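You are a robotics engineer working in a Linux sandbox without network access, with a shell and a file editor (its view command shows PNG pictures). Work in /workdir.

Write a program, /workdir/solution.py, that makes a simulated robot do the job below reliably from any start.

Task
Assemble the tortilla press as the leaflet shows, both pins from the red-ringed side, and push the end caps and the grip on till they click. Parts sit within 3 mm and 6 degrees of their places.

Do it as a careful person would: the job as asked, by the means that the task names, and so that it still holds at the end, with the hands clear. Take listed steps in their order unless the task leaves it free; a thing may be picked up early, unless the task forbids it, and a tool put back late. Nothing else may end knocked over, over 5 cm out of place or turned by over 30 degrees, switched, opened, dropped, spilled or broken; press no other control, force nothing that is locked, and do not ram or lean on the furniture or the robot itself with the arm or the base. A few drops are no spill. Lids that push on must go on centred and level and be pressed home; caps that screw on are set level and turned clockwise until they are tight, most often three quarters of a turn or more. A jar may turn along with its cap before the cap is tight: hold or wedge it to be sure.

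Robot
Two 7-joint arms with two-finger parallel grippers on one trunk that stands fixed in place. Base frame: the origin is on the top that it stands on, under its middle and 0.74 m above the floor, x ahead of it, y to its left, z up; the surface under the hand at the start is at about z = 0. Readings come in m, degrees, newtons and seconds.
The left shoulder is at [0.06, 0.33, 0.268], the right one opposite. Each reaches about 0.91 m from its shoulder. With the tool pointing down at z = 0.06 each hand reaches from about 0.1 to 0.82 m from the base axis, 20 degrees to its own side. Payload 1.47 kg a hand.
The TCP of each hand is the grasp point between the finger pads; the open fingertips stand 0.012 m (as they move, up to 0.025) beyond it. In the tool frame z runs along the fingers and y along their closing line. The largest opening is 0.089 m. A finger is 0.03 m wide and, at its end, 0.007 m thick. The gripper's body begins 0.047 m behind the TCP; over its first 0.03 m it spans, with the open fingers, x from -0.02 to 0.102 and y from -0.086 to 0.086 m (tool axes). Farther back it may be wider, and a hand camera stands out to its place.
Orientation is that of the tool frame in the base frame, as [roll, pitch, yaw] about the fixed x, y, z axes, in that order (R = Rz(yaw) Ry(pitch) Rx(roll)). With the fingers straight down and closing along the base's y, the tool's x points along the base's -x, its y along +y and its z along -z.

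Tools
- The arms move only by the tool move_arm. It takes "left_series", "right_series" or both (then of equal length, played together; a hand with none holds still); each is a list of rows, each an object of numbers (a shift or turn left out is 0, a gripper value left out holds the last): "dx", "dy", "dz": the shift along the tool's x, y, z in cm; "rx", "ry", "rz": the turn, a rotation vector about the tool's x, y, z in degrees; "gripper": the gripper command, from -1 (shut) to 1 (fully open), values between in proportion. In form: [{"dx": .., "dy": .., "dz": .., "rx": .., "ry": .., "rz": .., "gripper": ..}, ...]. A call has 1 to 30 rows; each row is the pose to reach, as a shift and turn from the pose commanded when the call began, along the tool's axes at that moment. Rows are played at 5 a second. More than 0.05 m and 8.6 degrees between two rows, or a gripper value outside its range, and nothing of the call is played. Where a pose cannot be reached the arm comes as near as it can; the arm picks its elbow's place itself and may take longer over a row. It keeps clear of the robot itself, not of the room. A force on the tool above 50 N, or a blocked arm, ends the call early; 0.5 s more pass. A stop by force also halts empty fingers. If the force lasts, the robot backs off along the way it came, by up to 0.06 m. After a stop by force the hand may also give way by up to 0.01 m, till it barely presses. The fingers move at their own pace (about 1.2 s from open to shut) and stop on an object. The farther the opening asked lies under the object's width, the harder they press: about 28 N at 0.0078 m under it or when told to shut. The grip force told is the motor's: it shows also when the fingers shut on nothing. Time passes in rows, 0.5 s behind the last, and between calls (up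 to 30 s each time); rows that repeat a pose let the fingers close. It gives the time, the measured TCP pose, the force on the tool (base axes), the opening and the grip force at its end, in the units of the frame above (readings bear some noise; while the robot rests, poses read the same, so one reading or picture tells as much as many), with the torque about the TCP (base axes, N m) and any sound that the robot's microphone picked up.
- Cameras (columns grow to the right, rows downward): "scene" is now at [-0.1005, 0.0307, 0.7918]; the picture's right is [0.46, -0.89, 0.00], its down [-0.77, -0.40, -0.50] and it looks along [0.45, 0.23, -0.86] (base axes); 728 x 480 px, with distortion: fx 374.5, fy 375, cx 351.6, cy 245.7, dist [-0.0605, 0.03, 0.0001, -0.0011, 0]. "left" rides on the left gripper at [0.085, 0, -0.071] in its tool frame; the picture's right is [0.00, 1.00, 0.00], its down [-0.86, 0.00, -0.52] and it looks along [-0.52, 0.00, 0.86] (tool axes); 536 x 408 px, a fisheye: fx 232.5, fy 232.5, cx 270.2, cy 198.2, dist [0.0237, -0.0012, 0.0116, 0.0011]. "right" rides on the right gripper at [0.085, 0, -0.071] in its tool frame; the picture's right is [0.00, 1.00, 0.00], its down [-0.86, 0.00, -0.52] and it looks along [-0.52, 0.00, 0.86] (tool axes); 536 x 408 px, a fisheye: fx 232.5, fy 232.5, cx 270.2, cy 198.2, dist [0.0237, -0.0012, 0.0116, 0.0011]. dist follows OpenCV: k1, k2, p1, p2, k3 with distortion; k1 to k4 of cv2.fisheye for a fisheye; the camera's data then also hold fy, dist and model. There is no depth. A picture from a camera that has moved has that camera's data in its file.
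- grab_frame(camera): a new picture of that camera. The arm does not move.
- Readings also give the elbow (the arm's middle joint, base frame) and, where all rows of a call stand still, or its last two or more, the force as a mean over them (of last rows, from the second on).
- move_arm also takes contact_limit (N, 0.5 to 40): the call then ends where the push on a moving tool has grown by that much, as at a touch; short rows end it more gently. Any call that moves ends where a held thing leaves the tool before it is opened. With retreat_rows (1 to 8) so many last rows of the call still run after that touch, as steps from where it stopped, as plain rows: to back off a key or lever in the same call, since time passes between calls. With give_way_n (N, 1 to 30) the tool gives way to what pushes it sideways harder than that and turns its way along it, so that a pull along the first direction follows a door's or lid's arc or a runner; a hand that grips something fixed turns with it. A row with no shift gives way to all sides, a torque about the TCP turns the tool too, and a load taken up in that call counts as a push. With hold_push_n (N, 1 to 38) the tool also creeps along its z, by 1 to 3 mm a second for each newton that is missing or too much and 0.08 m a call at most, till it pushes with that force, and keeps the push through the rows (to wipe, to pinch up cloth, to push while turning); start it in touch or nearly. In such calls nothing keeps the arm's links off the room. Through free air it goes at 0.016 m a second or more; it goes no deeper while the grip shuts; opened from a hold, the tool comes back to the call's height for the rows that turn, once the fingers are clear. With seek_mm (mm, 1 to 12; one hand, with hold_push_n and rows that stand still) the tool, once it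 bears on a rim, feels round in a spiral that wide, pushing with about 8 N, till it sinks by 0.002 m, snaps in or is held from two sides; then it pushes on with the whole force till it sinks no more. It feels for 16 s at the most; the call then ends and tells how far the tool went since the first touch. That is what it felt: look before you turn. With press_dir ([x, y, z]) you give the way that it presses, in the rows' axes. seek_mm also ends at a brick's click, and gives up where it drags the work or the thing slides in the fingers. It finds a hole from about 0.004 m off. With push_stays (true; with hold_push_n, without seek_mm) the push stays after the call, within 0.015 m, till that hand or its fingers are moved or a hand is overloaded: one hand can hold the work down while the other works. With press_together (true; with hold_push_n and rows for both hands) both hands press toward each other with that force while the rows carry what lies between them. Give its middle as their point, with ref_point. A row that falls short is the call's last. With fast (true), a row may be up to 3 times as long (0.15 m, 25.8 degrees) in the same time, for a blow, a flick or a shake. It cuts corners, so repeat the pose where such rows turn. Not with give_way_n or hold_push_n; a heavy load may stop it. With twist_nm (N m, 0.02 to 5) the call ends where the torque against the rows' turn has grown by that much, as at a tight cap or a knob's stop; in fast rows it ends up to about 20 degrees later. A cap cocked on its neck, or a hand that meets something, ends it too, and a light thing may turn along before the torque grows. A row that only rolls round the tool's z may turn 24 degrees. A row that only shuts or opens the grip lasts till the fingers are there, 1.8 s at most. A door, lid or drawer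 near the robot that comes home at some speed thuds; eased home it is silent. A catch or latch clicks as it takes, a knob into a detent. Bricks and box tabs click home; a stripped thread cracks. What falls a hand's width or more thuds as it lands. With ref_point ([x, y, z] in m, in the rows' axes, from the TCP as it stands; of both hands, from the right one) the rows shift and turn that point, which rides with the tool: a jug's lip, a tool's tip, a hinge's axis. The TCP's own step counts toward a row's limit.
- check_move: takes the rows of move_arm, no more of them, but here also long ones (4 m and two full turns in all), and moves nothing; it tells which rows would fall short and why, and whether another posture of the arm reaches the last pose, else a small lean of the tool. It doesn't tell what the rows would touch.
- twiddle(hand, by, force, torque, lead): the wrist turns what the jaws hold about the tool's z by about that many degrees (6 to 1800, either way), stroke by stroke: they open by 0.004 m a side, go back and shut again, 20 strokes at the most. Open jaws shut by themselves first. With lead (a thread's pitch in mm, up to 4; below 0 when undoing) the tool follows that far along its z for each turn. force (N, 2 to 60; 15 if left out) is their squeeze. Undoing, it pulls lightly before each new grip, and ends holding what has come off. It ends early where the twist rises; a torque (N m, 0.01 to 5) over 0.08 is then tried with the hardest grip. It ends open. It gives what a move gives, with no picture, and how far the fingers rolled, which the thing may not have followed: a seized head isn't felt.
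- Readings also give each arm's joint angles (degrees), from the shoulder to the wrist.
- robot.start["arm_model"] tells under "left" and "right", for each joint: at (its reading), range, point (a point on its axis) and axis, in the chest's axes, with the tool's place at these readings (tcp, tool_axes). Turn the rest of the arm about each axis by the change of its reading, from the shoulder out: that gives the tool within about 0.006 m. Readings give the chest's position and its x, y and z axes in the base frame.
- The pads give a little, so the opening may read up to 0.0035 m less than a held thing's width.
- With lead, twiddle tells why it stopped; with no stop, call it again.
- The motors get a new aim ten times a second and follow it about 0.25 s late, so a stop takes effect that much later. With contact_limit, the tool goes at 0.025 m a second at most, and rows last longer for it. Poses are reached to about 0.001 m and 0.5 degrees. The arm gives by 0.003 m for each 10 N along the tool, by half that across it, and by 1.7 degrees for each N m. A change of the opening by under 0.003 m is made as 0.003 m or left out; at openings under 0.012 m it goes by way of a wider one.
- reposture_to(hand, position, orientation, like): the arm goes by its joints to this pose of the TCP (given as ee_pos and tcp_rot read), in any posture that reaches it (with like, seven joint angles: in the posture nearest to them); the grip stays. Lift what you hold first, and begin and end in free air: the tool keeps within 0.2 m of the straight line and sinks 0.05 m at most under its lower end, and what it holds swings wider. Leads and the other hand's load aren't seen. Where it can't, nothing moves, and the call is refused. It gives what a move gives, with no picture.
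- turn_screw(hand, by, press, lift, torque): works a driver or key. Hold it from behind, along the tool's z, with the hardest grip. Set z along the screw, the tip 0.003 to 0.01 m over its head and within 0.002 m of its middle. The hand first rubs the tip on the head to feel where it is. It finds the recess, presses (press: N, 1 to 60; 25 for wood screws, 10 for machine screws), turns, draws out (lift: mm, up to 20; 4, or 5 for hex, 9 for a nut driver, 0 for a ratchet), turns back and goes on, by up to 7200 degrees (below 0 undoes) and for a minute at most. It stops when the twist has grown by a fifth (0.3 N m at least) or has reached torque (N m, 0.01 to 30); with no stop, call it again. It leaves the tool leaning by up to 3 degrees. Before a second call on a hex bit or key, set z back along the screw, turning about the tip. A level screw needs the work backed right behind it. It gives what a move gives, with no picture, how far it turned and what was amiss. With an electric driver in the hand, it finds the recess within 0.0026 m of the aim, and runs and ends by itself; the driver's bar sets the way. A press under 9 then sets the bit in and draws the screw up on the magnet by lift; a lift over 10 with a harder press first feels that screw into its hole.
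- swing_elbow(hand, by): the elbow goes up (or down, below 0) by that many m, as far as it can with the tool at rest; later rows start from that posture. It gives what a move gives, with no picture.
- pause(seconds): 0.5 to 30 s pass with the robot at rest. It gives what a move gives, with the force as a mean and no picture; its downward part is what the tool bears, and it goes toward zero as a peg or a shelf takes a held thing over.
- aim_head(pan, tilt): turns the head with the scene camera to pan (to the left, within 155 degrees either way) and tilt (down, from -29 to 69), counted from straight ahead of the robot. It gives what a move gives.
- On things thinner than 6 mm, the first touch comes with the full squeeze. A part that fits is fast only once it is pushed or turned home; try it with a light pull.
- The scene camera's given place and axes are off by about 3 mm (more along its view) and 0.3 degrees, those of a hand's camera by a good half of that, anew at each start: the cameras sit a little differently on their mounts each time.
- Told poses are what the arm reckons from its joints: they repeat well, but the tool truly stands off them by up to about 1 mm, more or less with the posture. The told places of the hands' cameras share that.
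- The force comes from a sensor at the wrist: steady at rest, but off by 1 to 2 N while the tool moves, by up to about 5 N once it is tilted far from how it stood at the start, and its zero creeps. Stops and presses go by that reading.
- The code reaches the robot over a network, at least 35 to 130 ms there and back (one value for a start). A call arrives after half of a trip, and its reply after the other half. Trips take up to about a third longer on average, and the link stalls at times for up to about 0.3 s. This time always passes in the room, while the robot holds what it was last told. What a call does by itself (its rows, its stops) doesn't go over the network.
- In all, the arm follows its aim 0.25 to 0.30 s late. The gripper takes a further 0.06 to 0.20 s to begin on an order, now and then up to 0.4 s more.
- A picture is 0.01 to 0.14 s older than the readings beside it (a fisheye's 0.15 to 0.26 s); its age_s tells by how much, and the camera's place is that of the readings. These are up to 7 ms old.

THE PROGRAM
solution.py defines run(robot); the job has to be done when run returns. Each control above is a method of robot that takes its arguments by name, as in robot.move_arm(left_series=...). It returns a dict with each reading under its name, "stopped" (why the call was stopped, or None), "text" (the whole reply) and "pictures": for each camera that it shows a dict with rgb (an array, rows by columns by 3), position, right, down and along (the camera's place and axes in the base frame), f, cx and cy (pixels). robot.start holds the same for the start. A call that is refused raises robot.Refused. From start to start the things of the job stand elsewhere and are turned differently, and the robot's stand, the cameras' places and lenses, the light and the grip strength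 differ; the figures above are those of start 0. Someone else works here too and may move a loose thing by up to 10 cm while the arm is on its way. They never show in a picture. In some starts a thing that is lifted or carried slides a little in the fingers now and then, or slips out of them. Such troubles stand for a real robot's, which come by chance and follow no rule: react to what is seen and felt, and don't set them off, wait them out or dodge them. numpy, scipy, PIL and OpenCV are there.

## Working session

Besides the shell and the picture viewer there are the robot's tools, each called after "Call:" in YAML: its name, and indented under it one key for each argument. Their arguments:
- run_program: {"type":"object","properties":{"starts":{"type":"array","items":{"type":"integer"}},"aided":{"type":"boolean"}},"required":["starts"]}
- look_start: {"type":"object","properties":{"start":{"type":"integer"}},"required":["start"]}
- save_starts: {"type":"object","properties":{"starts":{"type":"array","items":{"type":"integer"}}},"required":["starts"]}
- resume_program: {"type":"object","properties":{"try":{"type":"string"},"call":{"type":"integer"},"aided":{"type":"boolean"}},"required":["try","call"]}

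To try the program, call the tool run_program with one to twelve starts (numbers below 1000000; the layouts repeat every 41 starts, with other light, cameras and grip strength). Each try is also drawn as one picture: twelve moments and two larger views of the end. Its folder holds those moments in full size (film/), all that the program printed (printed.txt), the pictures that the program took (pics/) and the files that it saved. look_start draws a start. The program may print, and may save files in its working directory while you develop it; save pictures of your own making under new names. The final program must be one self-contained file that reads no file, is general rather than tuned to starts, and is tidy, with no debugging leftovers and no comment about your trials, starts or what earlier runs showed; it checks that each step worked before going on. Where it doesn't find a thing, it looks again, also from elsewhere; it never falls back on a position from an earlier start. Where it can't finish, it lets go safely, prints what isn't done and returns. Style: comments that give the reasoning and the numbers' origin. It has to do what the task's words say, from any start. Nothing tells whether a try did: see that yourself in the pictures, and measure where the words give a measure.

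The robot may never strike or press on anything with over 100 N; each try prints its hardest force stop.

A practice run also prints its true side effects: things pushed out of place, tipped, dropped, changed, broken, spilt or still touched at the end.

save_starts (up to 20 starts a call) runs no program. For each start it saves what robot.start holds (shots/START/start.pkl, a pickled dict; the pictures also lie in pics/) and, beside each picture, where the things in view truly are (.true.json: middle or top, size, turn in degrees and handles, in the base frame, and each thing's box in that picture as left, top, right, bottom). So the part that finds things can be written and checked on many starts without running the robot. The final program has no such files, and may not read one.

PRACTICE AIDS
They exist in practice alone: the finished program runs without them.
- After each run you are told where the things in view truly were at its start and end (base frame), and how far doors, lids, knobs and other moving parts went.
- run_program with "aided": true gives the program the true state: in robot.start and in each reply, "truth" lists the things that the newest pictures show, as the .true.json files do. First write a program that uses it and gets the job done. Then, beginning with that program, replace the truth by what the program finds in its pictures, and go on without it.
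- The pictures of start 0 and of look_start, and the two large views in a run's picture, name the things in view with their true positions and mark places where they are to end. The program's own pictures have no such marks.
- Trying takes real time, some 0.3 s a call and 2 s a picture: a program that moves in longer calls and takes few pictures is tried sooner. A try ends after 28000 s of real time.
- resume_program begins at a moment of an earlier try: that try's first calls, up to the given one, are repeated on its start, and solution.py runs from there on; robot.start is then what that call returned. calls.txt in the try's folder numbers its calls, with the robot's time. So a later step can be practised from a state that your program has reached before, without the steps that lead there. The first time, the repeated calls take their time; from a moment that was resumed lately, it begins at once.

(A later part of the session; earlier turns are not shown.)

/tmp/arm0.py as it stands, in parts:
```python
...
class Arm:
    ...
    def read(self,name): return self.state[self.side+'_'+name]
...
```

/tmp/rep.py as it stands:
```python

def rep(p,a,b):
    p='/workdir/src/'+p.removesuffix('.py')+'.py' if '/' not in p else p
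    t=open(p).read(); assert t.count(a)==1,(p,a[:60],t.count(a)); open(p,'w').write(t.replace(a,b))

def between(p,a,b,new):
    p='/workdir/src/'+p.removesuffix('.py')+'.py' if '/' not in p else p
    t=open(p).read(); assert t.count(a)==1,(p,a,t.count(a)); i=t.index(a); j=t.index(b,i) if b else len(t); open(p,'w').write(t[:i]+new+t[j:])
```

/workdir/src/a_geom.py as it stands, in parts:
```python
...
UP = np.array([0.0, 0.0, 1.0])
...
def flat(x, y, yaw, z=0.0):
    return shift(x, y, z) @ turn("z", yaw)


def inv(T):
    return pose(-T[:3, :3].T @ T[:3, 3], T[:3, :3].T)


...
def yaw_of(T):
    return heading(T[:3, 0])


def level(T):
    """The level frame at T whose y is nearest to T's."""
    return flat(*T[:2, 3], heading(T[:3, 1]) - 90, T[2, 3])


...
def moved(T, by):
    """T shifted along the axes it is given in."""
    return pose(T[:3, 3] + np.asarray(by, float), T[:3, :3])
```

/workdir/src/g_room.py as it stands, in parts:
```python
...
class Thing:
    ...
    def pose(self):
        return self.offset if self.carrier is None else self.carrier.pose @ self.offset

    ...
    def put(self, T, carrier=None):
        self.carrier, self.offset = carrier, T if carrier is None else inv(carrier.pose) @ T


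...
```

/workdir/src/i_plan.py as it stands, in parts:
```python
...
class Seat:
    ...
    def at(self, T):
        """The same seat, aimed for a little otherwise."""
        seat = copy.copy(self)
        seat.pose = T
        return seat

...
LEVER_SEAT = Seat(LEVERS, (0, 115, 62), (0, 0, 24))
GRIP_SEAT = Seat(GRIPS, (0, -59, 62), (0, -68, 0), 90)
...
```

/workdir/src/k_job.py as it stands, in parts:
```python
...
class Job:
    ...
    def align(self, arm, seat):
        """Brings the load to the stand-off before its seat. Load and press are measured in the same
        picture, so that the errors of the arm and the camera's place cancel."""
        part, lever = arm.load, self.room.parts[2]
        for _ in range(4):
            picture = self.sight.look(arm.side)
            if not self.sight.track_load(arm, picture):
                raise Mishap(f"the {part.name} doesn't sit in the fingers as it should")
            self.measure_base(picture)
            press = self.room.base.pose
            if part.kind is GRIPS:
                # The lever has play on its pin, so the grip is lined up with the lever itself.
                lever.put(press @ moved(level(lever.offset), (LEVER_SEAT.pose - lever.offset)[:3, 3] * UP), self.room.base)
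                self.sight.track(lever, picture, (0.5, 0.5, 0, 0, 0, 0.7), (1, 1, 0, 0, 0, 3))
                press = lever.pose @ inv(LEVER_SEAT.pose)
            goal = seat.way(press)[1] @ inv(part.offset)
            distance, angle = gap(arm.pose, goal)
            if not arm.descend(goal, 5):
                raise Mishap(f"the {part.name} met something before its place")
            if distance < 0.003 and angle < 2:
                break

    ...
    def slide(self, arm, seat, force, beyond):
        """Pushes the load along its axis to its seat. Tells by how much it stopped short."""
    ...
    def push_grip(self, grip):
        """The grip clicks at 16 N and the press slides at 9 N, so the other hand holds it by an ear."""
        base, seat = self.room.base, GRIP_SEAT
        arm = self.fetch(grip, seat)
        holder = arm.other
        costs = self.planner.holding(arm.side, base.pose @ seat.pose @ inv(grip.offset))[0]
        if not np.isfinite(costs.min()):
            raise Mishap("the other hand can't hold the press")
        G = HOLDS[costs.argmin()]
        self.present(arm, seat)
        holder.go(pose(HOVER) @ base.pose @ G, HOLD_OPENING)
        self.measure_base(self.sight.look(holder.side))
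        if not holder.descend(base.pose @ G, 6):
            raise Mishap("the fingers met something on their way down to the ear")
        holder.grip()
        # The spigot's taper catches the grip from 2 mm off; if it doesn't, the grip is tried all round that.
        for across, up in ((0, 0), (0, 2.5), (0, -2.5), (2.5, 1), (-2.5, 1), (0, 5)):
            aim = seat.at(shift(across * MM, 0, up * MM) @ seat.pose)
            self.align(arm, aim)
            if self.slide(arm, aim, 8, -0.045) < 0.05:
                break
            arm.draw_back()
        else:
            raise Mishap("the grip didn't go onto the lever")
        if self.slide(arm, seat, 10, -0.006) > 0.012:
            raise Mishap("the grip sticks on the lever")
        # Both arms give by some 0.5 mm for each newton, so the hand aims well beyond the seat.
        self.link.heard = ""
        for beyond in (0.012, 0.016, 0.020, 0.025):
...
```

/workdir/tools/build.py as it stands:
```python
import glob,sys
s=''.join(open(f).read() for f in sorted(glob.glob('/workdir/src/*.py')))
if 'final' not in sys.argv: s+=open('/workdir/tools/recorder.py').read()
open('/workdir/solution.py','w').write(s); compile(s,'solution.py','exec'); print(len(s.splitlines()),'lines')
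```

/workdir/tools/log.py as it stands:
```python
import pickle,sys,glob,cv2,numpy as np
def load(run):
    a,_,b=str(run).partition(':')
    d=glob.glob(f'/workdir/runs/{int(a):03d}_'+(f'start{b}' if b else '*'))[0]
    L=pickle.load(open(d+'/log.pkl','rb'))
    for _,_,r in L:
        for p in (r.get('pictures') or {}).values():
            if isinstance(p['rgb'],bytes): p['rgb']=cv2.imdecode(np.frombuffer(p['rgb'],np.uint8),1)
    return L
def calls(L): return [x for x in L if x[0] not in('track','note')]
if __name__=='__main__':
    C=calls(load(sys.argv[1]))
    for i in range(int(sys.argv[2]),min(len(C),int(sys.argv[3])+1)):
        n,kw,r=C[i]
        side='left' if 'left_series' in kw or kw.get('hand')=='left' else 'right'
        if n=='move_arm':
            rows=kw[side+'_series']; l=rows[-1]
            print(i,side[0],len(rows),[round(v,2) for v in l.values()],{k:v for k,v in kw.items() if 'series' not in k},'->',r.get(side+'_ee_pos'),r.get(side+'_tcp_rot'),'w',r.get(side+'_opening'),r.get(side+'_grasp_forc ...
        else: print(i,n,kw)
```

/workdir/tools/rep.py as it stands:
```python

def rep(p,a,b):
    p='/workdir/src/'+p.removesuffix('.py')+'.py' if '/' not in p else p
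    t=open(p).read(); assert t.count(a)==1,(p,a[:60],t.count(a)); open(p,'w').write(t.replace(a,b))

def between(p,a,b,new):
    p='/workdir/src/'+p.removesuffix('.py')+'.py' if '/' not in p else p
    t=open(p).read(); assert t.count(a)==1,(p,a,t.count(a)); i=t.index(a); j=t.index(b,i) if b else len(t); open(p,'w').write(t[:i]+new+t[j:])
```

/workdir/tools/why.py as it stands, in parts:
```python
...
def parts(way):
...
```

```bash
cd /workdir && python3 - <<'E'
exec(open('/workdir/tools/rep.py').read())
rep('k_job','''                lever.put(press @ moved(level(lever.offset), (LEVER_SEAT.pose - lever.offset)[:3, 3] * UP), self.room.base)
''','''                lever.offset = flat(*lever.offset[:2, 3], yaw_of(lever.offset), LEVER_SEAT.pose[2, 3])
''')
rep('k_job','''            if self.slide(arm, aim, 8, -0.045) < 0.05:
''','''            if self.slide(arm, aim.at(lever.offset @ inv(LEVER_SEAT.pose) @ aim.pose), 8, -0.045) < 0.05:
''')
rep('k_job','''        base, seat = self.room.base, GRIP_SEAT
''','''        base, lever, seat = self.room.base, self.room.parts[2], GRIP_SEAT
''')
E
python3 tools/build.py; cat tools/replay.py; cat tools/t3.py | head -60
```

```text
2055 lines
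"""Replays a run's calls to its own solution.py (or the current src). Stops at the k-th Mishap made; gives the frames."""
import sys,glob; sys.path.insert(0,'/workdir/tools')
from log import *
class Stop(BaseException): pass
class Fake:
    class Refused(Exception): pass
    def __init__(s,C,upto): s.C,s.k,s.start,s.upto=C,0,C[0][2],upto
    def __getattr__(s,name):
        def call(**kw):
            s.k+=1
            if s.k>=len(s.C) or s.k>s.upto: raise Stop('end')
            if s.C[s.k][0]!=name: raise Stop(f'diverged at {s.k}: {name} vs {s.C[s.k][0]}')
            if 'refused' in s.C[s.k][2]: raise s.Refused(s.C[s.k][2]['refused'])
            return s.C[s.k][2]
        return call
def replay(run,mishap=None,upto=10**9,current=False,nth=1):
    a,b=run.split(':'); ns={'__name__':'sol'}
    src=''.join(open(f).read() for f in sorted(glob.glob('/workdir/src/*.py'))) if current else open(f'/workdir/runs/{int(a):03d}_start{b}/solution.py').read().split('# ---- development only')[0]
    exec(compile(src,'sol','exec'),ns); ns['print']=lambda *a,**k:None
    count=[0]
    def init(self,text):
        Exception.__init__(self,text)
        if mishap and mishap in text and not {'view','retire'}&{f.function for f in __import__('inspect').stack(0)}:
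            count[0]+=1
            if count[0]==nth: raise Stop(text)
    ns['Mishap'].__init__=init
    robot=Fake(calls(load(run)),upto); job=ns['Job'](robot); frames={}
    try: job.assemble()
    except Stop as e:
        print('stopped at call',robot.k,e); tb=e.__traceback__
        while tb: frames[tb.tb_frame.f_code.co_name]=dict(tb.tb_frame.f_locals); tb=tb.tb_next
    np.set_printoptions(precision=3,suppress=True,linewidth=200)
    return ns,job,frames
import sys; sys.path.insert(0,'/workdir/tools')
from offline import *
def lean(G): return int(round(np.degrees(np.arccos(-G[2,2]))))
def do(room,pl,part,seat):
    w=pl.direct(part,seat); h=pl.holds(part); txt=''
    if not w or w[0][0]>2.5:
        r=pl.lay_aside(part,seat,h[:6]) if h else None
        if r and (not w or r[0]+1<w[0][0]):
            txt=f'T{r[1][0]}{lean(r[2])}>'; part.put(r[3]); w=pl.direct(part,seat)
    txt=f'{part.name}:'+txt+(f'{w[0][1][0]}{lean(w[0][2])}({w[0][0]:.1f})' if w else 'FAIL'+('seat' if h else 'pick'))
    part.put(room.base.pose@seat.pose,room.base); return txt
for s in map(int,sys.argv[1:]):
    t=time.time()
    try: room=true_room(s,np.random.default_rng(s))
    except IndexError: print(s,'missing truth'); continue
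    if any(p.offset is None for p in room.parts): print(s,'missing truth'); continue
    pl=Planner(room); li,pa,le,gr,p1,p2,c1,c2=room.parts
    out=[do(room,pl,li,LINER_SEAT),do(room,pl,pa,PLATE_SEAT)]
    B=room.base.pose; way=pl.work_place()
    if way:
        room.base.put(way[2][-1]); out.append(f'TOW{way[0][0]} {np.round((room.base.pose-B)[:2,3]*100)} {wrap(yaw_of(room.base.pose)-yaw_of(B)):.0f}')
    for part,seat in((p1,PIN_SEATS[0]),(c1,CAP_SEATS[0]),(le,LEVER_SEAT),(p2,PIN_SEATS[1]),(c2,CAP_SEATS[1]),(gr,GRIP_SEAT)): out.append(do(room,pl,part,seat))
    out.append('sq %.1f %.1f'%tuple(min(pl.working(side,q,OPEN).min() for side in SHOULDER) for q in SQUEEZES))
    print(s,B[:2,3].round(2),' '.join(out),f'{time.time()-t:.0f}s',flush=True)
```

Call:
run_program:
  starts: [29,30,31,32,33,34,35,36,37,38,39,40]
  aided: true

```text
start 29: the program ran to its end; ended at 339 s after 190 calls; force stops 0; side effects: none; picture: runs/021_start29/film.png
truly, at the start (base frame, m): tortilla press base middle [0.392, -0.156, 0.036], turned -92.0 degrees; press liner middle [0.328, -0.353, 0.011], turned -176.0 degrees; pressing plate middle [0.434, 0.059, 0.013], turned -80.0 degrees; press lever middle [0.435, 0.196, 0.008], turned -83.0 degrees; press pin middle [0.529, -0.523, 0.02], turned 13.0 degrees; press pin middle [0.587, -0.51, 0.02], turned -167.0 degrees; lever grip middle [0.289, 0.265, 0.011], turned -99.0 degrees; end cap middle [0.267, -0.491, 0.01], turned -64.0 degrees; end cap middle [0.319, -0.528, 0.01], turned -72.0 degrees; leaflet middle [0.671, -0.223, 0.133], turned -89.0 degrees; pin rest middle [0.556, -0.51, 0.011], turned -77.0 degrees
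truly, at the end (base frame, m): tortilla press base middle [0.397, -0.156, 0.036], turned -92.0 degrees; press liner middle [0.397, -0.172, 0.035], turned -92.0 degrees; pressing plate middle [0.377, -0.156, 0.041], turned -92.0 degrees; press lever middle [0.398, -0.155, 0.062], turned -92.0 degrees; press pin middle [0.282, -0.154, 0.038], turned -2.0 degrees; press pin middle [0.511, -0.161, 0.061], turned 178.0 degrees; lever grip middle [0.299, -0.152, 0.062], turned -92.0 degrees; end cap middle [0.512, -0.128, 0.061], turned -2.0 degrees; end cap middle [0.283, -0.12, 0.038], turned 178.0 degrees; leaflet middle [0.671, -0.223, 0.133], turned -89.0 degrees

END calls=190 t=339.2 cpu=26

start 30: the program ran to its end; ended at 552 s after 295 calls; force stops 0; side effects: press grip is still touched; picture: runs/021_start30/film.png
truly, at the start (base frame, m): tortilla press base middle [0.372, -0.207, 0.036], turned -44.0 degrees; press liner middle [0.508, -0.353, 0.011], turned -129.0 degrees; pressing plate middle [0.201, -0.076, 0.013], turned -47.0 degrees; press lever middle [0.123, 0.023, 0.008], turned -43.0 degrees; press pin middle [0.744, -0.375, 0.02], turned 81.0 degrees; press pin middle [0.753, -0.317, 0.02], turned -99.0 degrees; lever grip middle [0.109, 0.176, 0.011], turned -46.0 degrees; end cap middle [0.46, -0.534, 0.01], turned -50.0 degrees; end cap middle [0.503, -0.586, 0.01], turned -14.0 degrees; leaflet middle [0.491, 0.05, 0.133], turned -51.0 degrees
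truly, at the end (base frame, m): tortilla press base middle [0.372, -0.207, 0.036], turned -44.0 degrees; press liner middle [0.384, -0.217, 0.035], turned -44.0 degrees; pressing plate middle [0.359, -0.22, 0.041], turned -44.0 degrees; press lever middle [0.365, -0.212, 0.065], turned -43.0 degrees; press pin middle [0.452, -0.124, 0.061], turned 46.0 degrees; press pin middle [0.294, -0.291, 0.039], turned -133.0 degrees; lever grip middle [0.258, -0.325, 0.113], turned -44.0 degrees; end cap middle [0.27, -0.267, 0.039], turned 45.0 degrees; end cap middle [0.428, -0.101, 0.061], turned -134.0 degrees; leaflet middle [0.491, 0.05, 0.133], turned -51.0 degrees; pin rest middle [0.742, -0.345, 0.011], turned -8.0 degrees
truly, parts that move: stove front left knob turns from 180 (shut) to 0 (open) degrees: 180 at the start, 180 to 180 on the way, 180 at the end
Not done: push on the grip
grip met something before its place x1; other hand can't hold press x4; there is no room to lay grip down x11
END calls=295 t=551.6 cpu=45

start 31: the program ran to its end; ended at 533 s after 304 calls; force stops 0; side effects: none; picture: runs/021_start31/film.png
truly, at the start (base frame, m): tortilla press base middle [0.341, -0.26, 0.036], turned -90.0 degrees; press liner middle [0.361, -0.453, 0.011], turned -180.0 degrees; pressing plate middle [0.423, -0.062, 0.013], turned -88.0 degrees; press lever middle [0.358, 0.114, 0.008], turned -93.0 degrees; press pin middle [0.455, -0.641, 0.02], turned 38.0 degrees; press pin middle [0.501, -0.605, 0.02], turned -142.0 degrees; lever grip middle [0.403, 0.165, 0.011], turned -106.0 degrees; end cap middle [0.354, -0.584, 0.01], turned -58.0 degrees; end cap middle [0.228, -0.554, 0.01], turned -91.0 degrees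; leaflet middle [0.657, -0.248, 0.133], turned -91.0 degrees; pin rest middle [0.474, -0.618, 0.011], turned -52.0 degrees
truly, at the end (base frame, m): tortilla press base middle [0.373, -0.138, 0.036], turned -71.0 degrees; press liner middle [0.378, -0.155, 0.035], turned -71.0 degrees; pressing plate middle [0.354, -0.145, 0.041], turned -71.0 degrees; press lever middle [0.375, -0.138, 0.062], turned -71.0 degrees; press pin middle [0.265, -0.177, 0.039], turned 19.0 degrees; press pin middle [0.482, -0.101, 0.062], turned -160.0 degrees; lever grip middle [0.281, -0.17, 0.062], turned -71.0 degrees; end cap middle [0.471, -0.07, 0.062], turned 14.0 degrees; end cap middle [0.254, -0.145, 0.039], turned -161.0 degrees; leaflet middle [0.657, -0.248, 0.133], turned -91.0 degrees
truly, parts that move: stove front left knob turns from 180 (shut) to 0 (open) degrees: 180 at the start, 180 to 180 on the way, 180 at the end
pin didn't go through x1
END calls=304 t=533.3 cpu=45

start 32: the program ran to its end; ended at 448 s after 263 calls; force stops 0; side effects: none; picture: runs/021_start32/film.png
truly, at the start (base frame, m): tortilla press base middle [0.383, -0.157, 0.036], turned -94.0 degrees; press liner middle [0.401, -0.354, 0.011], turned 177.0 degrees; pressing plate middle [0.446, 0.076, 0.013], turned -96.0 degrees; press lever middle [0.38, 0.212, 0.008], turned -84.0 degrees; press pin middle [0.438, -0.523, 0.02], turned 4.0 degrees; press pin middle [0.497, -0.518, 0.02], turned -175.0 degrees; lever grip middle [0.474, 0.278, 0.011], turned -76.0 degrees; end cap middle [0.273, -0.392, 0.01], turned -71.0 degrees; end cap middle [0.181, -0.472, 0.01], turned -92.0 degrees; stove front left knob middle [0.186, -0.885, 0.117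], turned to 180.0 degrees (shut 180.0, open 0.0); leaflet middle [0.672, -0.136, 0.133], turned -90.0 degrees; pin rest middle [0.467, -0.514, 0.011], turned -86.0 degrees
truly, at the end (base frame, m): tortilla press base middle [0.388, -0.158, 0.036], turned -94.0 degrees; press liner middle [0.387, -0.173, 0.035], turned -94.0 degrees; pressing plate middle [0.368, -0.157, 0.041], turned -94.0 degrees; press lever middle [0.39, -0.157, 0.062], turned -94.0 degrees; press pin middle [0.273, -0.151, 0.038], turned -4.0 degrees; press pin middle [0.503, -0.166, 0.062], turned 177.0 degrees; lever grip middle [0.291, -0.15, 0.062], turned -94.0 degrees; end cap middle [0.505, -0.133, 0.062], turned -171.0 degrees; end cap middle [0.275, -0.118, 0.038], turned 176.0 degrees; leaflet middle [0.672, -0.136, 0.133], turned -90.0 degrees
truly, parts that move: stove front left knob turns from 180 (shut) to 0 (open) degrees: 180 at the start, 180 to 180 on the way, 180 at the end

END calls=263 t=448.4 cpu=28

start 33: the program ran to its end; ended at 270 s after 143 calls; force stops 0; side effects: none; picture: runs/021_start33/film.png
truly, at the start (base frame, m): tortilla press base middle [0.292, 0.258, 0.036], turned -81.0 degrees; press liner middle [0.268, 0.047, 0.011], turned -176.0 degrees; pressing plate middle [0.1, 0.485, 0.013], turned -92.0 degrees; press lever middle [0.39, 0.532, 0.008], turned -91.0 degrees; press pin middle [0.314, -0.134, 0.02], turned -15.0 degrees; press pin middle [0.371, -0.149, 0.02], turned 165.0 degrees; lever grip middle [0.242, 0.703, 0.011], turned -97.0 degrees; end cap middle [0.094, 0.016, 0.01], turned -94.0 degrees; end cap middle [0.199, -0.148, 0.01], turned -68.0 degrees; leaflet middle [0.572, 0.235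, 0.133], turned -87.0 degrees; pin rest middle [0.344, -0.135, 0.011], turned -105.0 degrees
truly, at the end (base frame, m): tortilla press base middle [0.292, 0.258, 0.036], turned -81.0 degrees; press liner middle [0.268, 0.047, 0.011], turned -176.0 degrees; pressing plate middle [0.1, 0.485, 0.013], turned -92.0 degrees; press lever middle [0.39, 0.532, 0.008], turned -91.0 degrees; press pin middle [0.314, -0.134, 0.02], turned -15.0 degrees; press pin middle [0.371, -0.149, 0.02], turned 165.0 degrees; lever grip middle [0.242, 0.703, 0.011], turned -97.0 degrees; end cap middle [0.094, 0.016, 0.01], turned -94.0 degrees; end cap middle [0.199, -0.148, 0.01], turned -68.0 degrees; leaflet middle [0.572, 0.235, 0.133], turned -87.0 degrees; pin rest middle [0.344, -0.135, 0.011], turned -105.0 degrees
Not done: find the parts, lay in the liner, lay on
cap is nowhere to be seen x8
END calls=143 t=270.0 cpu=86

start 34: the program ran to its end; ended at 541 s after 301 calls; force stops 0; side effects: none; picture: runs/021_start34/film.png
truly, at the start (base frame, m): tortilla press base middle [0.393, -0.155, 0.036], turned -89.0 degrees; press liner middle [0.413, -0.351, 0.011], turned 174.0 degrees; pressing plate middle [0.179, 0.063, 0.013], turned 175.0 degrees; press lever middle [0.485, 0.182, 0.008], turned -110.0 degrees; press pin middle [0.513, -0.508, 0.02], turned -31.0 degrees; press pin middle [0.563, -0.539, 0.02], turned 149.0 degrees; lever grip middle [0.473, 0.272, 0.011], turned -72.0 degrees; end cap middle [0.186, -0.401, 0.01], turned -82.0 degrees; end cap middle [0.252, -0.512, 0.01], turned -92.0 degrees; leaflet middle [0.678, -0.195, 0.133], turned -90.0 degrees; pin rest middle [0.541, -0.518, 0.011], turned -121.0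 degrees
truly, at the end (base frame, m): tortilla press base middle [0.397, -0.155, 0.036], turned -89.0 degrees; press liner middle [0.397, -0.171, 0.035], turned -89.0 degrees; pressing plate middle [0.377, -0.155, 0.041], turned -89.0 degrees; press lever middle [0.399, -0.156, 0.062], turned -89.0 degrees; press pin middle [0.282, -0.159, 0.038], turned 1.0 degrees; press pin middle [0.512, -0.155, 0.062], turned -178.0 degrees; lever grip middle [0.3, -0.158, 0.062], turned -89.0 degrees; end cap middle [0.512, -0.121, 0.062], turned -27.0 degrees; end cap middle [0.282, -0.125, 0.038], turned -179.0 degrees; leaflet middle [0.678, -0.195, 0.133], turned -90.0 degrees
truly, parts that move: stove front left knob turns from 180 (shut) to 0 (open) degrees: 180 at the start, 180 to 180 on the way, 180 at the end
plate slipped out of fingers x1
END calls=301 t=540.7 cpu=32

start 35: the program ran to its end; ended at 311 s after 186 calls; force stops 0; side effects: none; picture: runs/021_start35/film.png
truly, at the start (base frame, m): tortilla press base middle [0.437, -0.269, 0.036], turned -93.0 degrees; press liner middle [0.347, -0.462, 0.011], turned 179.0 degrees; pressing plate middle [0.348, -0.05, 0.013], turned -80.0 degrees; press lever middle [0.347, 0.096, 0.008], turned -84.0 degrees; press pin middle [0.379, -0.602, 0.02], turned -2.0 degrees; press pin middle [0.438, -0.603, 0.02], turned 178.0 degrees; lever grip middle [0.311, 0.186, 0.011], turned -62.0 degrees; end cap middle [0.24, -0.598, 0.01], turned -126.0 degrees; end cap middle [0.286, -0.598, 0.01], turned -123.0 degrees; stove front left knob middle [0.186, -0.985, 0.117], turned to 180.0 degrees (shut 180.0, open 0.0); leaflet middle [0.684, -0.25, 0.133], turned -90.0 degrees
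truly, at the end (base frame, m): tortilla press base middle [0.44, -0.27, 0.036], turned -93.0 degrees; press liner middle [0.439, -0.286, 0.035], turned -92.0 degrees; pressing plate middle [0.419, -0.268, 0.041], turned -93.0 degrees; press lever middle [0.442, -0.27, 0.062], turned -92.0 degrees; press pin middle [0.325, -0.265, 0.039], turned -3.0 degrees; press pin middle [0.555, -0.277, 0.062], turned 178.0 degrees; lever grip middle [0.343, -0.266, 0.062], turned -92.0 degrees; end cap middle [0.557, -0.243, 0.062], turned -179.0 degrees; end cap middle [0.326, -0.232, 0.039], turned -8.0 degrees; leaflet middle [0.684, -0.25, 0.133], turned -90.0 degrees
truly, parts that move: stove front left knob turns from 180 (shut) to 0 (open) degrees: 180 at the start, 180 to 180 on the way, 180 at the end

END calls=186 t=311.3 cpu=25

start 36: the program ran to its end; ended at 427 s after 253 calls; force stops 0; side effects: none; picture: runs/021_start36/film.png
truly, at the start (base frame, m): tortilla press base middle [0.375, -0.276, 0.036], turned -90.0 degrees; press liner middle [0.405, -0.469, 0.011], turned -180.0 degrees; pressing plate middle [0.409, -0.062, 0.013], turned 96.0 degrees; press lever middle [0.293, 0.101, 0.008], turned -96.0 degrees; press pin middle [0.455, -0.62, 0.02], turned 6.0 degrees; press pin middle [0.514, -0.614, 0.02], turned -174.0 degrees; lever grip middle [0.502, 0.131, 0.011], turned -68.0 degrees; end cap middle [0.266, -0.613, 0.01], turned -73.0 degrees; end cap middle [0.219, -0.61, 0.01], turned -56.0 degrees; pin rest middle [0.484, -0.611, 0.011], turned -84.0 degrees; leaflet middle [0.65, -0.233, 0.133], turned -94.0 degrees
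truly, at the end (base frame, m): tortilla press base middle [0.379, -0.275, 0.036], turned -90.0 degrees; press liner middle [0.379, -0.29, 0.035], turned -90.0 degrees; pressing plate middle [0.359, -0.275, 0.041], turned -90.0 degrees; press lever middle [0.381, -0.274, 0.062], turned -90.0 degrees; press pin middle [0.264, -0.276, 0.038], turned 0.0 degrees; press pin middle [0.494, -0.275, 0.062], turned -180.0 degrees; lever grip middle [0.282, -0.274, 0.062], turned -90.0 degrees; end cap middle [0.264, -0.242, 0.038], turned -180.0 degrees; end cap middle [0.494, -0.242, 0.062], turned -180.0 degrees; leaflet middle [0.65, -0.233, 0.133], turned -94.0 degrees; pin rest middle [0.484, -0.611, 0.011], turned -84.0 degrees
truly, parts that move: stove front left knob turns from 180 (shut) to 0 (open) degrees: 180 at the start, 180 to 180 on the way, 180 at the end
plate isn't quite in its place x2
END calls=253 t=426.5 cpu=31

start 37: the program ran to its end; ended at 355 s after 227 calls; force stops 0; side effects: none; picture: runs/021_start37/film.png
truly, at the start (base frame, m): tortilla press base middle [0.401, -0.162, 0.036], turned -86.0 degrees; press liner middle [0.391, -0.367, 0.011], turned 178.0 degrees; pressing plate middle [0.234, 0.059, 0.013], turned -180.0 degrees; press lever middle [0.305, 0.195, 0.008], turned -86.0 degrees; press pin middle [0.421, -0.521, 0.02], turned -1.0 degrees; press pin middle [0.48, -0.522, 0.02], turned 180.0 degrees; lever grip middle [0.465, 0.303, 0.011], turned -125.0 degrees; end cap middle [0.253, -0.451, 0.01], turned -118.0 degrees; end cap middle [0.188, -0.428, 0.01], turned -64.0 degrees; leaflet middle [0.665, -0.171, 0.133], turned -93.0 degrees; stove front left knob middle [0.186, -0.885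, 0.117], turned to 180.0 degrees (shut 180.0, open 0.0); pin rest middle [0.451, -0.515, 0.011], turned -91.0 degrees
truly, at the end (base frame, m): tortilla press base middle [0.401, -0.162, 0.036], turned -86.0 degrees; press liner middle [0.403, -0.178, 0.035], turned -86.0 degrees; pressing plate middle [0.382, -0.164, 0.041], turned -86.0 degrees; press lever middle [0.305, 0.195, 0.008], turned -86.0 degrees; press pin middle [0.421, -0.521, 0.02], turned -1.0 degrees; press pin middle [0.48, -0.522, 0.02], turned 180.0 degrees; lever grip middle [0.465, 0.303, 0.011], turned -125.0 degrees; end cap middle [0.253, -0.451, 0.01], turned -118.0 degrees; end cap middle [0.188, -0.428, 0.01], turned -64.0 degrees; pin rest middle [0.451, -0.515, 0.011], turned -91.0 degrees; leaflet middle [0.665, -0.171, 0.133], turned -93.0 degrees
truly, parts that move: stove front left knob turns from 180 (shut) to 0 (open) degrees: 180 at the start, 180 to 180 on the way, 180 at the end
Not done: place the press, pin the plate, cap the 
fingers didn't close on liner x1; pin is nowhere to be seen x8
END calls=227 t=354.4 cpu=33

start 38: the program ran to its end; ended at 428 s after 229 calls; force stops 0; side effects: none; picture: runs/021_start38/film.png
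truly, at the start (base frame, m): tortilla press base middle [0.34, 0.246, 0.036], turned -92.0 degrees; press liner middle [0.282, 0.043, 0.011], turned -179.0 degrees; pressing plate middle [0.256, 0.479, 0.013], turned -92.0 degrees; press lever middle [0.219, 0.593, 0.008], turned -90.0 degrees; press pin middle [0.386, -0.146, 0.02], turned 37.0 degrees; press pin middle [0.433, -0.11, 0.02], turned -142.0 degrees; lever grip middle [0.225, 0.674, 0.011], turned -117.0 degrees; end cap middle [0.115, 0.05, 0.01], turned -78.0 degrees; end cap middle [0.29, -0.145, 0.01], turned -114.0 degrees; leaflet middle [0.584, 0.25, 0.133], turned -90.0 degrees; pin rest middle [0.405, -0.123, 0.011], turned -53.0 degrees
truly, at the end (base frame, m): tortilla press base middle [0.348, 0.088, 0.036], turned -94.0 degrees; press liner middle [0.346, 0.072, 0.035], turned -94.0 degrees; pressing plate middle [0.328, 0.09, 0.041], turned -94.0 degrees; press lever middle [0.349, 0.087, 0.062], turned -93.0 degrees; press pin middle [0.463, 0.079, 0.062], turned -4.0 degrees; press pin middle [0.233, 0.094, 0.039], turned 176.0 degrees; lever grip middle [0.25, 0.093, 0.062], turned -93.0 degrees; end cap middle [0.465, 0.113, 0.062], turned -31.0 degrees; end cap middle [0.236, 0.127, 0.039], turned -4.0 degrees; pin rest middle [0.405, -0.123, 0.011], turned -52.0 degrees; leaflet middle [0.584, 0.25, 0.133], turned -90.0 degrees
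truly, parts that move: stove front left knob turns from 180 (shut) to 0 (open) degrees: 180 at the start, 180 to 180 on the way, 180 at the end
plate slipped out of fingers x1
END calls=229 t=428.1 cpu=39

start 39: the program ran to its end; ended at 424 s after 238 calls; force stops 0; side effects: none; picture: runs/021_start39/film.png
truly, at the start (base frame, m): tortilla press base middle [0.323, 0.257, 0.036], turned -89.0 degrees; press liner middle [0.293, 0.038, 0.011], turned -179.0 degrees; pressing plate middle [0.313, 0.476, 0.013], turned 83.0 degrees; press lever middle [0.263, 0.597, 0.008], turned -90.0 degrees; press pin middle [0.332, -0.096, 0.02], turned -38.0 degrees; press pin middle [0.379, -0.132, 0.02], turned 142.0 degrees; lever grip middle [0.361, 0.676, 0.011], turned -80.0 degrees; end cap middle [0.127, -0.048, 0.01], turned -130.0 degrees; end cap middle [0.231, -0.117, 0.01], turned -62.0 degrees; leaflet middle [0.584, 0.25, 0.133], turned -90.0 degrees; pin rest middle [0.36, -0.109, 0.011], turned -128.0 degrees
truly, at the end (base frame, m): tortilla press base middle [0.293, 0.276, 0.036], turned -41.0 degrees; press liner middle [0.304, 0.266, 0.035], turned -42.0 degrees; pressing plate middle [0.28, 0.262, 0.041], turned -41.0 degrees; press lever middle [0.263, 0.597, 0.008], turned -90.0 degrees; press pin middle [0.219, 0.189, 0.039], turned 46.0 degrees; press pin middle [0.379, -0.132, 0.02], turned 142.0 degrees; lever grip middle [0.361, 0.676, 0.011], turned -80.0 degrees; end cap middle [0.152, -0.045, 0.01], turned -49.0 degrees; end cap middle [0.231, -0.117, 0.01], turned -62.0 degrees; pin rest middle [0.359, -0.109, 0.011], turned -128.0 degrees
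Not done: cap the plate's pin, click the plate's c
base is nowhere to be seen x1; base wasn't where it had been x1; cap doesn't sit in fingers as it should x8
END calls=238 t=423.8 cpu=46

start 40: the program ran to its end; ended at 685 s after 378 calls; force stops 0; side effects: none; picture: runs/021_start40/film.png
truly, at the start (base frame, m): tortilla press base middle [0.331, -0.061, 0.036], turned 90.0 degrees; press liner middle [0.414, -0.268, 0.011], turned -179.0 degrees; pressing plate middle [0.446, 0.169, 0.013], turned -79.0 degrees; press lever middle [0.379, 0.322, 0.008], turned -89.0 degrees; press pin middle [0.369, -0.409, 0.02], turned -15.0 degrees; press pin middle [0.426, -0.424, 0.02], turned 165.0 degrees; lever grip middle [0.499, 0.382, 0.011], turned -80.0 degrees; end cap middle [0.214, -0.328, 0.01], turned -85.0 degrees; end cap middle [0.2, -0.412, 0.01], turned -126.0 degrees; pin rest middle [0.399, -0.41, 0.011], turned -105.0 degrees; leaflet middle [0.684, -0.05, 0.133], turned -90.0 degrees
truly, at the end (base frame, m): tortilla press base middle [0.329, -0.062, 0.036], turned 91.0 degrees; press liner middle [0.33, -0.046, 0.035], turned 90.0 degrees; pressing plate middle [0.349, -0.062, 0.041], turned 91.0 degrees; press lever middle [0.327, -0.061, 0.062], turned 91.0 degrees; press pin middle [0.444, -0.059, 0.038], turned -179.0 degrees; press pin middle [0.214, -0.061, 0.062], turned 0.0 degrees; lever grip middle [0.426, -0.06, 0.062], turned 91.0 degrees; end cap middle [0.214, -0.095, 0.062], turned -14.0 degrees; end cap middle [0.444, -0.093, 0.038], turned -179.0 degrees; leaflet middle [0.684, -0.05, 0.133], turned -90.0 degrees; pin rest middle [0.398, -0.41, 0.011], turned -105.0 degrees
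truly, parts that move: stove front left knob turns from 180 (shut) to 0 (open) degrees: 180 at the start, 180 to 180 on the way, 180 at the end

END calls=378 t=685.0 cpu=38
```

```bash
cd /workdir && grep -n -A45 "pick grip" runs/021_start30/trace.txt | cut -c1-170 | head -70; echo ------; head -30 runs/021_start33/trace.txt | cut -c1-400; echo -----; grep -n -B3 -A22 "make_reachable" runs/021_start37/trace.txt | head -50 | cut -c1-200
```

```text
226:#252 t=482.6 pick grip right lean 12 at (135.5 202.2 11.0 | 0.0 0.0 44.4)
227-   #255 track grip True 1.00/1.00 n=86 d=(0.7 -0.6 0.0 | 0.0 0.0 -0.2)
228-   #256 t=495.0 r lim=6 F=[0.5, 0.5, 0.0] w=0.0368 
229-#259 t=498.9 lay right
230-   #262 track grip held True 0.99/1.00 n=73 d=(-0.2 0.3 0.8 | 0.0 -0.0 0.2)
231-   #263 t=507.2 r lim=4 F=[-0.5, 0.6, 0.6] w=0.0228 TOUCH
232-   lowered to 0.5
233:#265 t=509.9 pick grip right lean 12 at (178.8 165.0 11.0 | 0.0 0.0 135.0)
234-   #268 track grip True 1.00/1.00 n=88 d=(0.4 -0.5 0.0 | 0.0 0.0 0.3)
235-   #269 t=516.2 r lim=6 F=[0.5, 0.0, 0.2] w=0.0363 
236-#272 t=520.0 present right
237-   #274 track grip held True 0.87/0.98 n=71 d=(-0.3 -0.2 -2.9 | -0.0 3.2 -0.2)
238-   #274 track base True 0.83/0.83 n=131 d=(-1.0 0.0 0.0 | 0.0 0.0 -0.1)
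239-   #274 track lever True 0.44/0.43 n=57 d=(-0.3 -0.0 0.0 | 0.0 0.0 0.3)
240-   #275 t=527.7 r lim=5 F=[-0.5, 0.1, 1.5] w=0.0228 
241-   #276 track grip held True 0.45/0.97 n=66 d=(-0.4 0.0 5.6 | 0.0 -5.1 0.0)
242-   #276 track base True 0.85/0.85 n=146 d=(0.4 -0.2 -0.0 | 0.0 0.0 -0.2)
243-   #276 track lever True 0.53/0.54 n=57 d=(-0.3 -0.1 0.0 | 0.0 0.0 0.2)
244-   #277 t=529.3 r lim=5 F=[-0.7, -0.5, 1.0] w=0.0228 
245-   #278 track grip held True 0.46/0.97 n=59 d=(-0.7 -0.1 6.8 | 0.0 -6.2 -0.1)
246-   #278 track base True 0.87/0.87 n=140 d=(-0.1 0.0 0.0 | 0.0 0.0 -0.0)
247-   #278 track lever True 0.47/0.53 n=58 d=(0.6 -1.2 0.0 | 0.0 0.0 -0.3)
248-   #279 t=531.0 r lim=5 F=[-1.2, -0.5, 1.3] w=0.0228 
249-   #280 track grip held True 0.42/0.95 n=43 d=(-0.9 0.1 5.9 | 0.0 -5.7 0.1)
250-   #280 track base True 0.89/0.88 n=135 d=(-0.1 -0.1 -0.1 | 0.0 0.0 0.0)
251-   #280 track lever True 0.41/0.40 n=60 d=(-0.1 -0.2 0.0 | 0.0 0.0 0.1)
252-   #281 t=532.6 r lim=5 F=[-1.1, -0.1, 0.2] w=0.0228 
253-   #283 track base True 0.76/0.76 n=203 d=(-0.0 -0.5 -0.0 | 0.0 0.0 -0.0)
254-   #284 t=540.7 l lim=6 F=[0.4, 0.0, -0.4] w=0.0352 
255-   #287 track grip held True 0.41/0.92 n=29 d=(-0.6 0.1 6.5 | 0.0 -5.5 -0.0)
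256-   #287 track base True 0.87/0.87 n=119 d=(-0.2 0.5 0.1 | 0.0 0.0 -0.0)
257-   #287 track lever False 0.37/0.40 n=61 d=(0.0 0.0 0.0 | 0.0 0.0 0.0)
258-   #288 t=544.6 r lim=5 F=[-1.7, -0.9, 1.1] w=0.0228 
259-   #289 track grip held True 0.54/0.95 n=21 d=(-0.3 0.0 4.7 | 0.0 -4.0 -0.0)
260-   #289 track base True 0.85/0.85 n=112 d=(0.3 -0.2 0.0 | 0.0 0.0 -0.0)
261-   #289 track lever True 0.48/0.52 n=60 d=(1.4 -0.1 0.0 | 0.0 0.0 -0.6)
262-   #290 t=546.2 r lim=5 F=[-1.4, -0.9, 0.6] w=0.0228 
263-   #291 track grip held True 0.29/0.90 n=9 d=(-0.2 -0.1 5.6 | 0.0 -2.8 -0.1)
264-   #291 track base True 0.91/0.92 n=56 d=(0.3 0.6 0.1 | 0.0 0.0 -0.2)
265-   #291 track lever False 0.37/0.38 n=58 d=(0.0 0.0 0.0 | 0.0 0.0 0.0)
266-   #292 t=547.7 r lim=5 F=[-2.3, -2.7, 3.4] w=0.0228 TOUCH
267-Mishap: the grip met something before its place
268-#292 t=547.7 recover 
269-Mishap: the other hand can't hold the press
270-#295 t=551.6 recover 
271-Mishap: there is no room to lay the grip down
272-#295 t=551.6 recover 
273-Mishap: the other hand can't hold the press
274-#295 t=551.6 recover 
275-Mishap: there is no room to lay the grip down
276-#295 t=551.6 recover 
277-Mishap: the other hand can't hold the press
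278-#295 t=551.6 recover 
------
   #6 search base(292.2 257.1 0.0 | 0.0 0.0 -80.7); liner(283.9 54.2 0.0 | 0.0 0.0 -176.7); plate(119.9 483.5 0.0 | 0.0 0.0 -91.9); lever(502.4 529.1 8.0 | 0.0 0.0 -89.4); grip(278.6 697.4 11.0 | 0.0 0.0 -7.2); pin(301.6 -159.8 19.5 | 0.0 0.0 -107.7); pin(358.7 -175.1 19.5 | 0.0 0.0 -104.1); cap(203.5 -156.2 10.6 | 0.0 -3.0 -60.6); cap MISSING
#6 t=5.7 find cap
   #16 search cap MISSING
Mishap: the cap is nowhere to be seen
#16 t=27.1 recover 
   #22 search base(292.2 256.9 0.0 | 0.0 0.0 -80.7); liner(283.8 54.2 0.0 | 0.0 0.0 -176.8); plate(119.8 483.9 0.0 | 0.0 0.0 -91.9); lever(502.5 528.6 8.0 | 0.0 0.0 -89.6); grip(278.6 697.7 11.0 | 0.0 0.0 -7.0); pin(301.5 -159.7 19.5 | 0.0 0.0 -107.8); pin(358.3 -175.3 19.5 | 0.0 0.0 -108.2); cap(203.5 -156.4 10.6 | 0.0 -3.0 -60.6); cap MISSING
#22 t=33.5 find cap
   #33 search cap MISSING
Mishap: the cap is nowhere to be seen
#33 t=56.9 recover 
   #39 search base(292.2 256.8 0.0 | 0.0 0.0 -80.7); liner(283.9 54.2 0.0 | 0.0 0.0 -176.8); plate(119.8 483.9 0.0 | 0.0 0.0 -91.9); lever(502.4 528.5 8.0 | 0.0 0.0 -89.5); grip(278.6 697.7 11.0 | 0.0 0.0 -7.2); pin(301.6 -159.5 19.5 | 0.0 0.0 -107.4); pin(358.6 -175.0 19.5 | 0.0 0.0 -104.3); cap(203.5 -156.6 10.6 | 0.0 -3.0 -60.6); cap MISSING
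#39 t=63.0 find cap
   #50 search cap MISSING
Mishap: the cap is nowhere to be seen
#50 t=86.8 recover 
   #56 search base(292.2 256.7 0.0 | 0.0 0.0 -80.7); liner(283.9 54.3 0.0 | 0.0 0.0 -176.7); plate(119.8 483.9 0.0 | 0.0 0.0 -91.9); lever(502.6 528.3 8.0 | 0.0 0.0 -89.5); grip(278.6 697.7 11.0 | 0.0 0.0 -7.2); pin(301.5 -159.5 19.5 | 0.0 0.0 -107.4); pin(358.7 -175.2 19.5 | 0.0 0.0 -104.4); cap(203.5 -156.7 10.6 | 0.0 -3.0 -60.5); cap MISSING
#56 t=92.9 find cap
   #68 search cap MISSING
Mishap: the cap is nowhere to be seen
#68 t=122.2 recover 
   #74 search base(292.1 256.6 0.0 | 0.0 0.0 -80.7); liner(283.8 54.2 0.0 | 0.0 0.0 -176.7); plate(119.8 483.9 0.0 | 0.0 0.0 -91.9); lever(502.3 528.2 8.0 | 0.0 0.0 -89.5); grip(278.6 697.7 11.0 | 0.0 0.0 -7.2); pin(301.5 -159.9 19.5 | 0.0 0.0 -107.8); pin(358.5 -175.2 19.5 | 0.0 0.0 -104.3); cap(203.5 -156.8 10.6 | 0.0 -3.0 -60.6); cap MISSING
#74 t=128.5 find cap
   #83 search cap MISSING
Mishap: the cap is nowhere to be seen
#83 t=149.5 recover 
   #89 search base(292.1 256.6 0.0 | 0.0 0.0 -80.7); liner(283.8 54.2 0.0 | 0.0 0.0 -176.8); plate(119.8 483.9 0.0 | 0.0 0.0 -91.9); lever(502.3 528.2 8.0 | 0.0 0.0 -89.5); grip(278.6 697.7 11.0 | 0.0 0.0 -7.2); pin(301.6 -159.6 19.5 | 0.0 0.0 -107.4); pin(358.8 -175.0 19.5 | 0.0 0.0 -104.2); cap(203.5 -156.8 10.6 | 0.0 -3.0 -60.6); cap MISSING
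#89 t=155.5 find cap
   swing {'hand': 'left', 'by': 0.040574352372410416} [-69.8, 35.3, 23.0, 75.1, -14.1, 72.4, 43.6]
   #101 search cap MISSING
Mishap: the cap is nowhere to be seen
-----
41-   #61 track base True 0.90/0.90 n=275 d=(0.4 0.1 -0.0 | 0.0 0.0 -0.2)
42-   #61 track plate True 0.78/0.78 n=352 d=(0.3 0.3 -0.5 | 0.0 0.0 0.1)
43-   seated plate True (0.3 0.3 -0.5 | 0.0 0.0 0.1)
44:#61 t=114.3 make_reachable 
45-#61 t=114.3 inspect lever
46-   #63 search lever(417.0 202.4 8.0 | 0.0 0.0 -85.8)
47-#63 t=118.0 inspect grip
48-   #65 search grip(494.5 281.4 11.0 | 0.0 0.0 -35.4)
49-   hole 0.7412106
50-#67 t=123.8 inspect pin
51-   #69 search pin MISSING
52-#69 t=126.2 find pin
53-   #71 search pin MISSING
54-   #87 search pin MISSING
55-Mishap: the pin is nowhere to be seen
56-#87 t=150.2 recover 
57:#87 t=150.2 make_reachable 
58-#87 t=150.2 inspect pin
59-   #89 search pin MISSING
60-#89 t=154.5 find pin
61-   #91 search pin MISSING
62-   #107 search pin MISSING
63-Mishap: the pin is nowhere to be seen
64-#107 t=181.4 recover 
65:#107 t=181.4 make_reachable 
66-#107 t=181.4 inspect pin
67-   #109 search pin MISSING
68-#109 t=185.5 find pin
69-   #111 search pin MISSING
70-   #127 search pin MISSING
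71-Mishap: the pin is nowhere to be seen
72-#127 t=211.8 recover 
73:#127 t=211.8 make_reachable 
74-#127 t=211.8 inspect pin
75-   #129 search pin MISSING
76-#129 t=216.2 find pin
77-   #131 search pin MISSING
78-   #147 search pin MISSING
79-Mishap: the pin is nowhere to be seen
80-#147 t=243.4 recover 
81:#147 t=243.4 make_reachable 
82-#147 t=243.4 inspect pin
83-   #149 search pin MISSING
84-#149 t=247.9 find pin
85-   #151 search pin MISSING
86-   #167 search pin MISSING
87-Mishap: the pin is nowhere to be seen
88-#167 t=275.4 recover 
89:#167 t=275.4 make_reachable 
90-#167 t=275.4 inspect pin
```

```bash
cd /workdir && export OMP_NUM_THREADS=1 OPENBLAS_NUM_THREADS=1; python3 tools/show.py 21:30 grip 200 255 262 268 274 276 278 && cp /tmp/show.png /tmp/a.png; head -3 runs/021_start37/trace.txt | cut -c1-600;  python3 tools/show.py 21:37 pin 200 69r 71r 89r
```

```text
   #14 search base(401.5 -162.7 0.0 | 0.0 0.0 -86.4); liner(407.9 -370.1 0.0 | 0.0 0.0 177.2); plate(236.7 34.7 0.0 | 0.0 0.0 -179.6); lever(417.9 201.3 8.0 | 0.0 0.0 -85.5); grip(494.2 278.7 11.0 | 0.0 0.0 -36.7); pin(478.6 -536.7 19.5 | 0.0 0.0 -91.7); pin(427.6 -546.0 19.5 | 0.0 0.0 -179.6); cap(183.7 -421.0 10.6 | 0.0 -3.0 119.3); cap(255.9 -444.9 10.6 | -0.0 -3.0 60.2)
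#14 t=26.7 recover 
#14 t=26.7 inspect base
```

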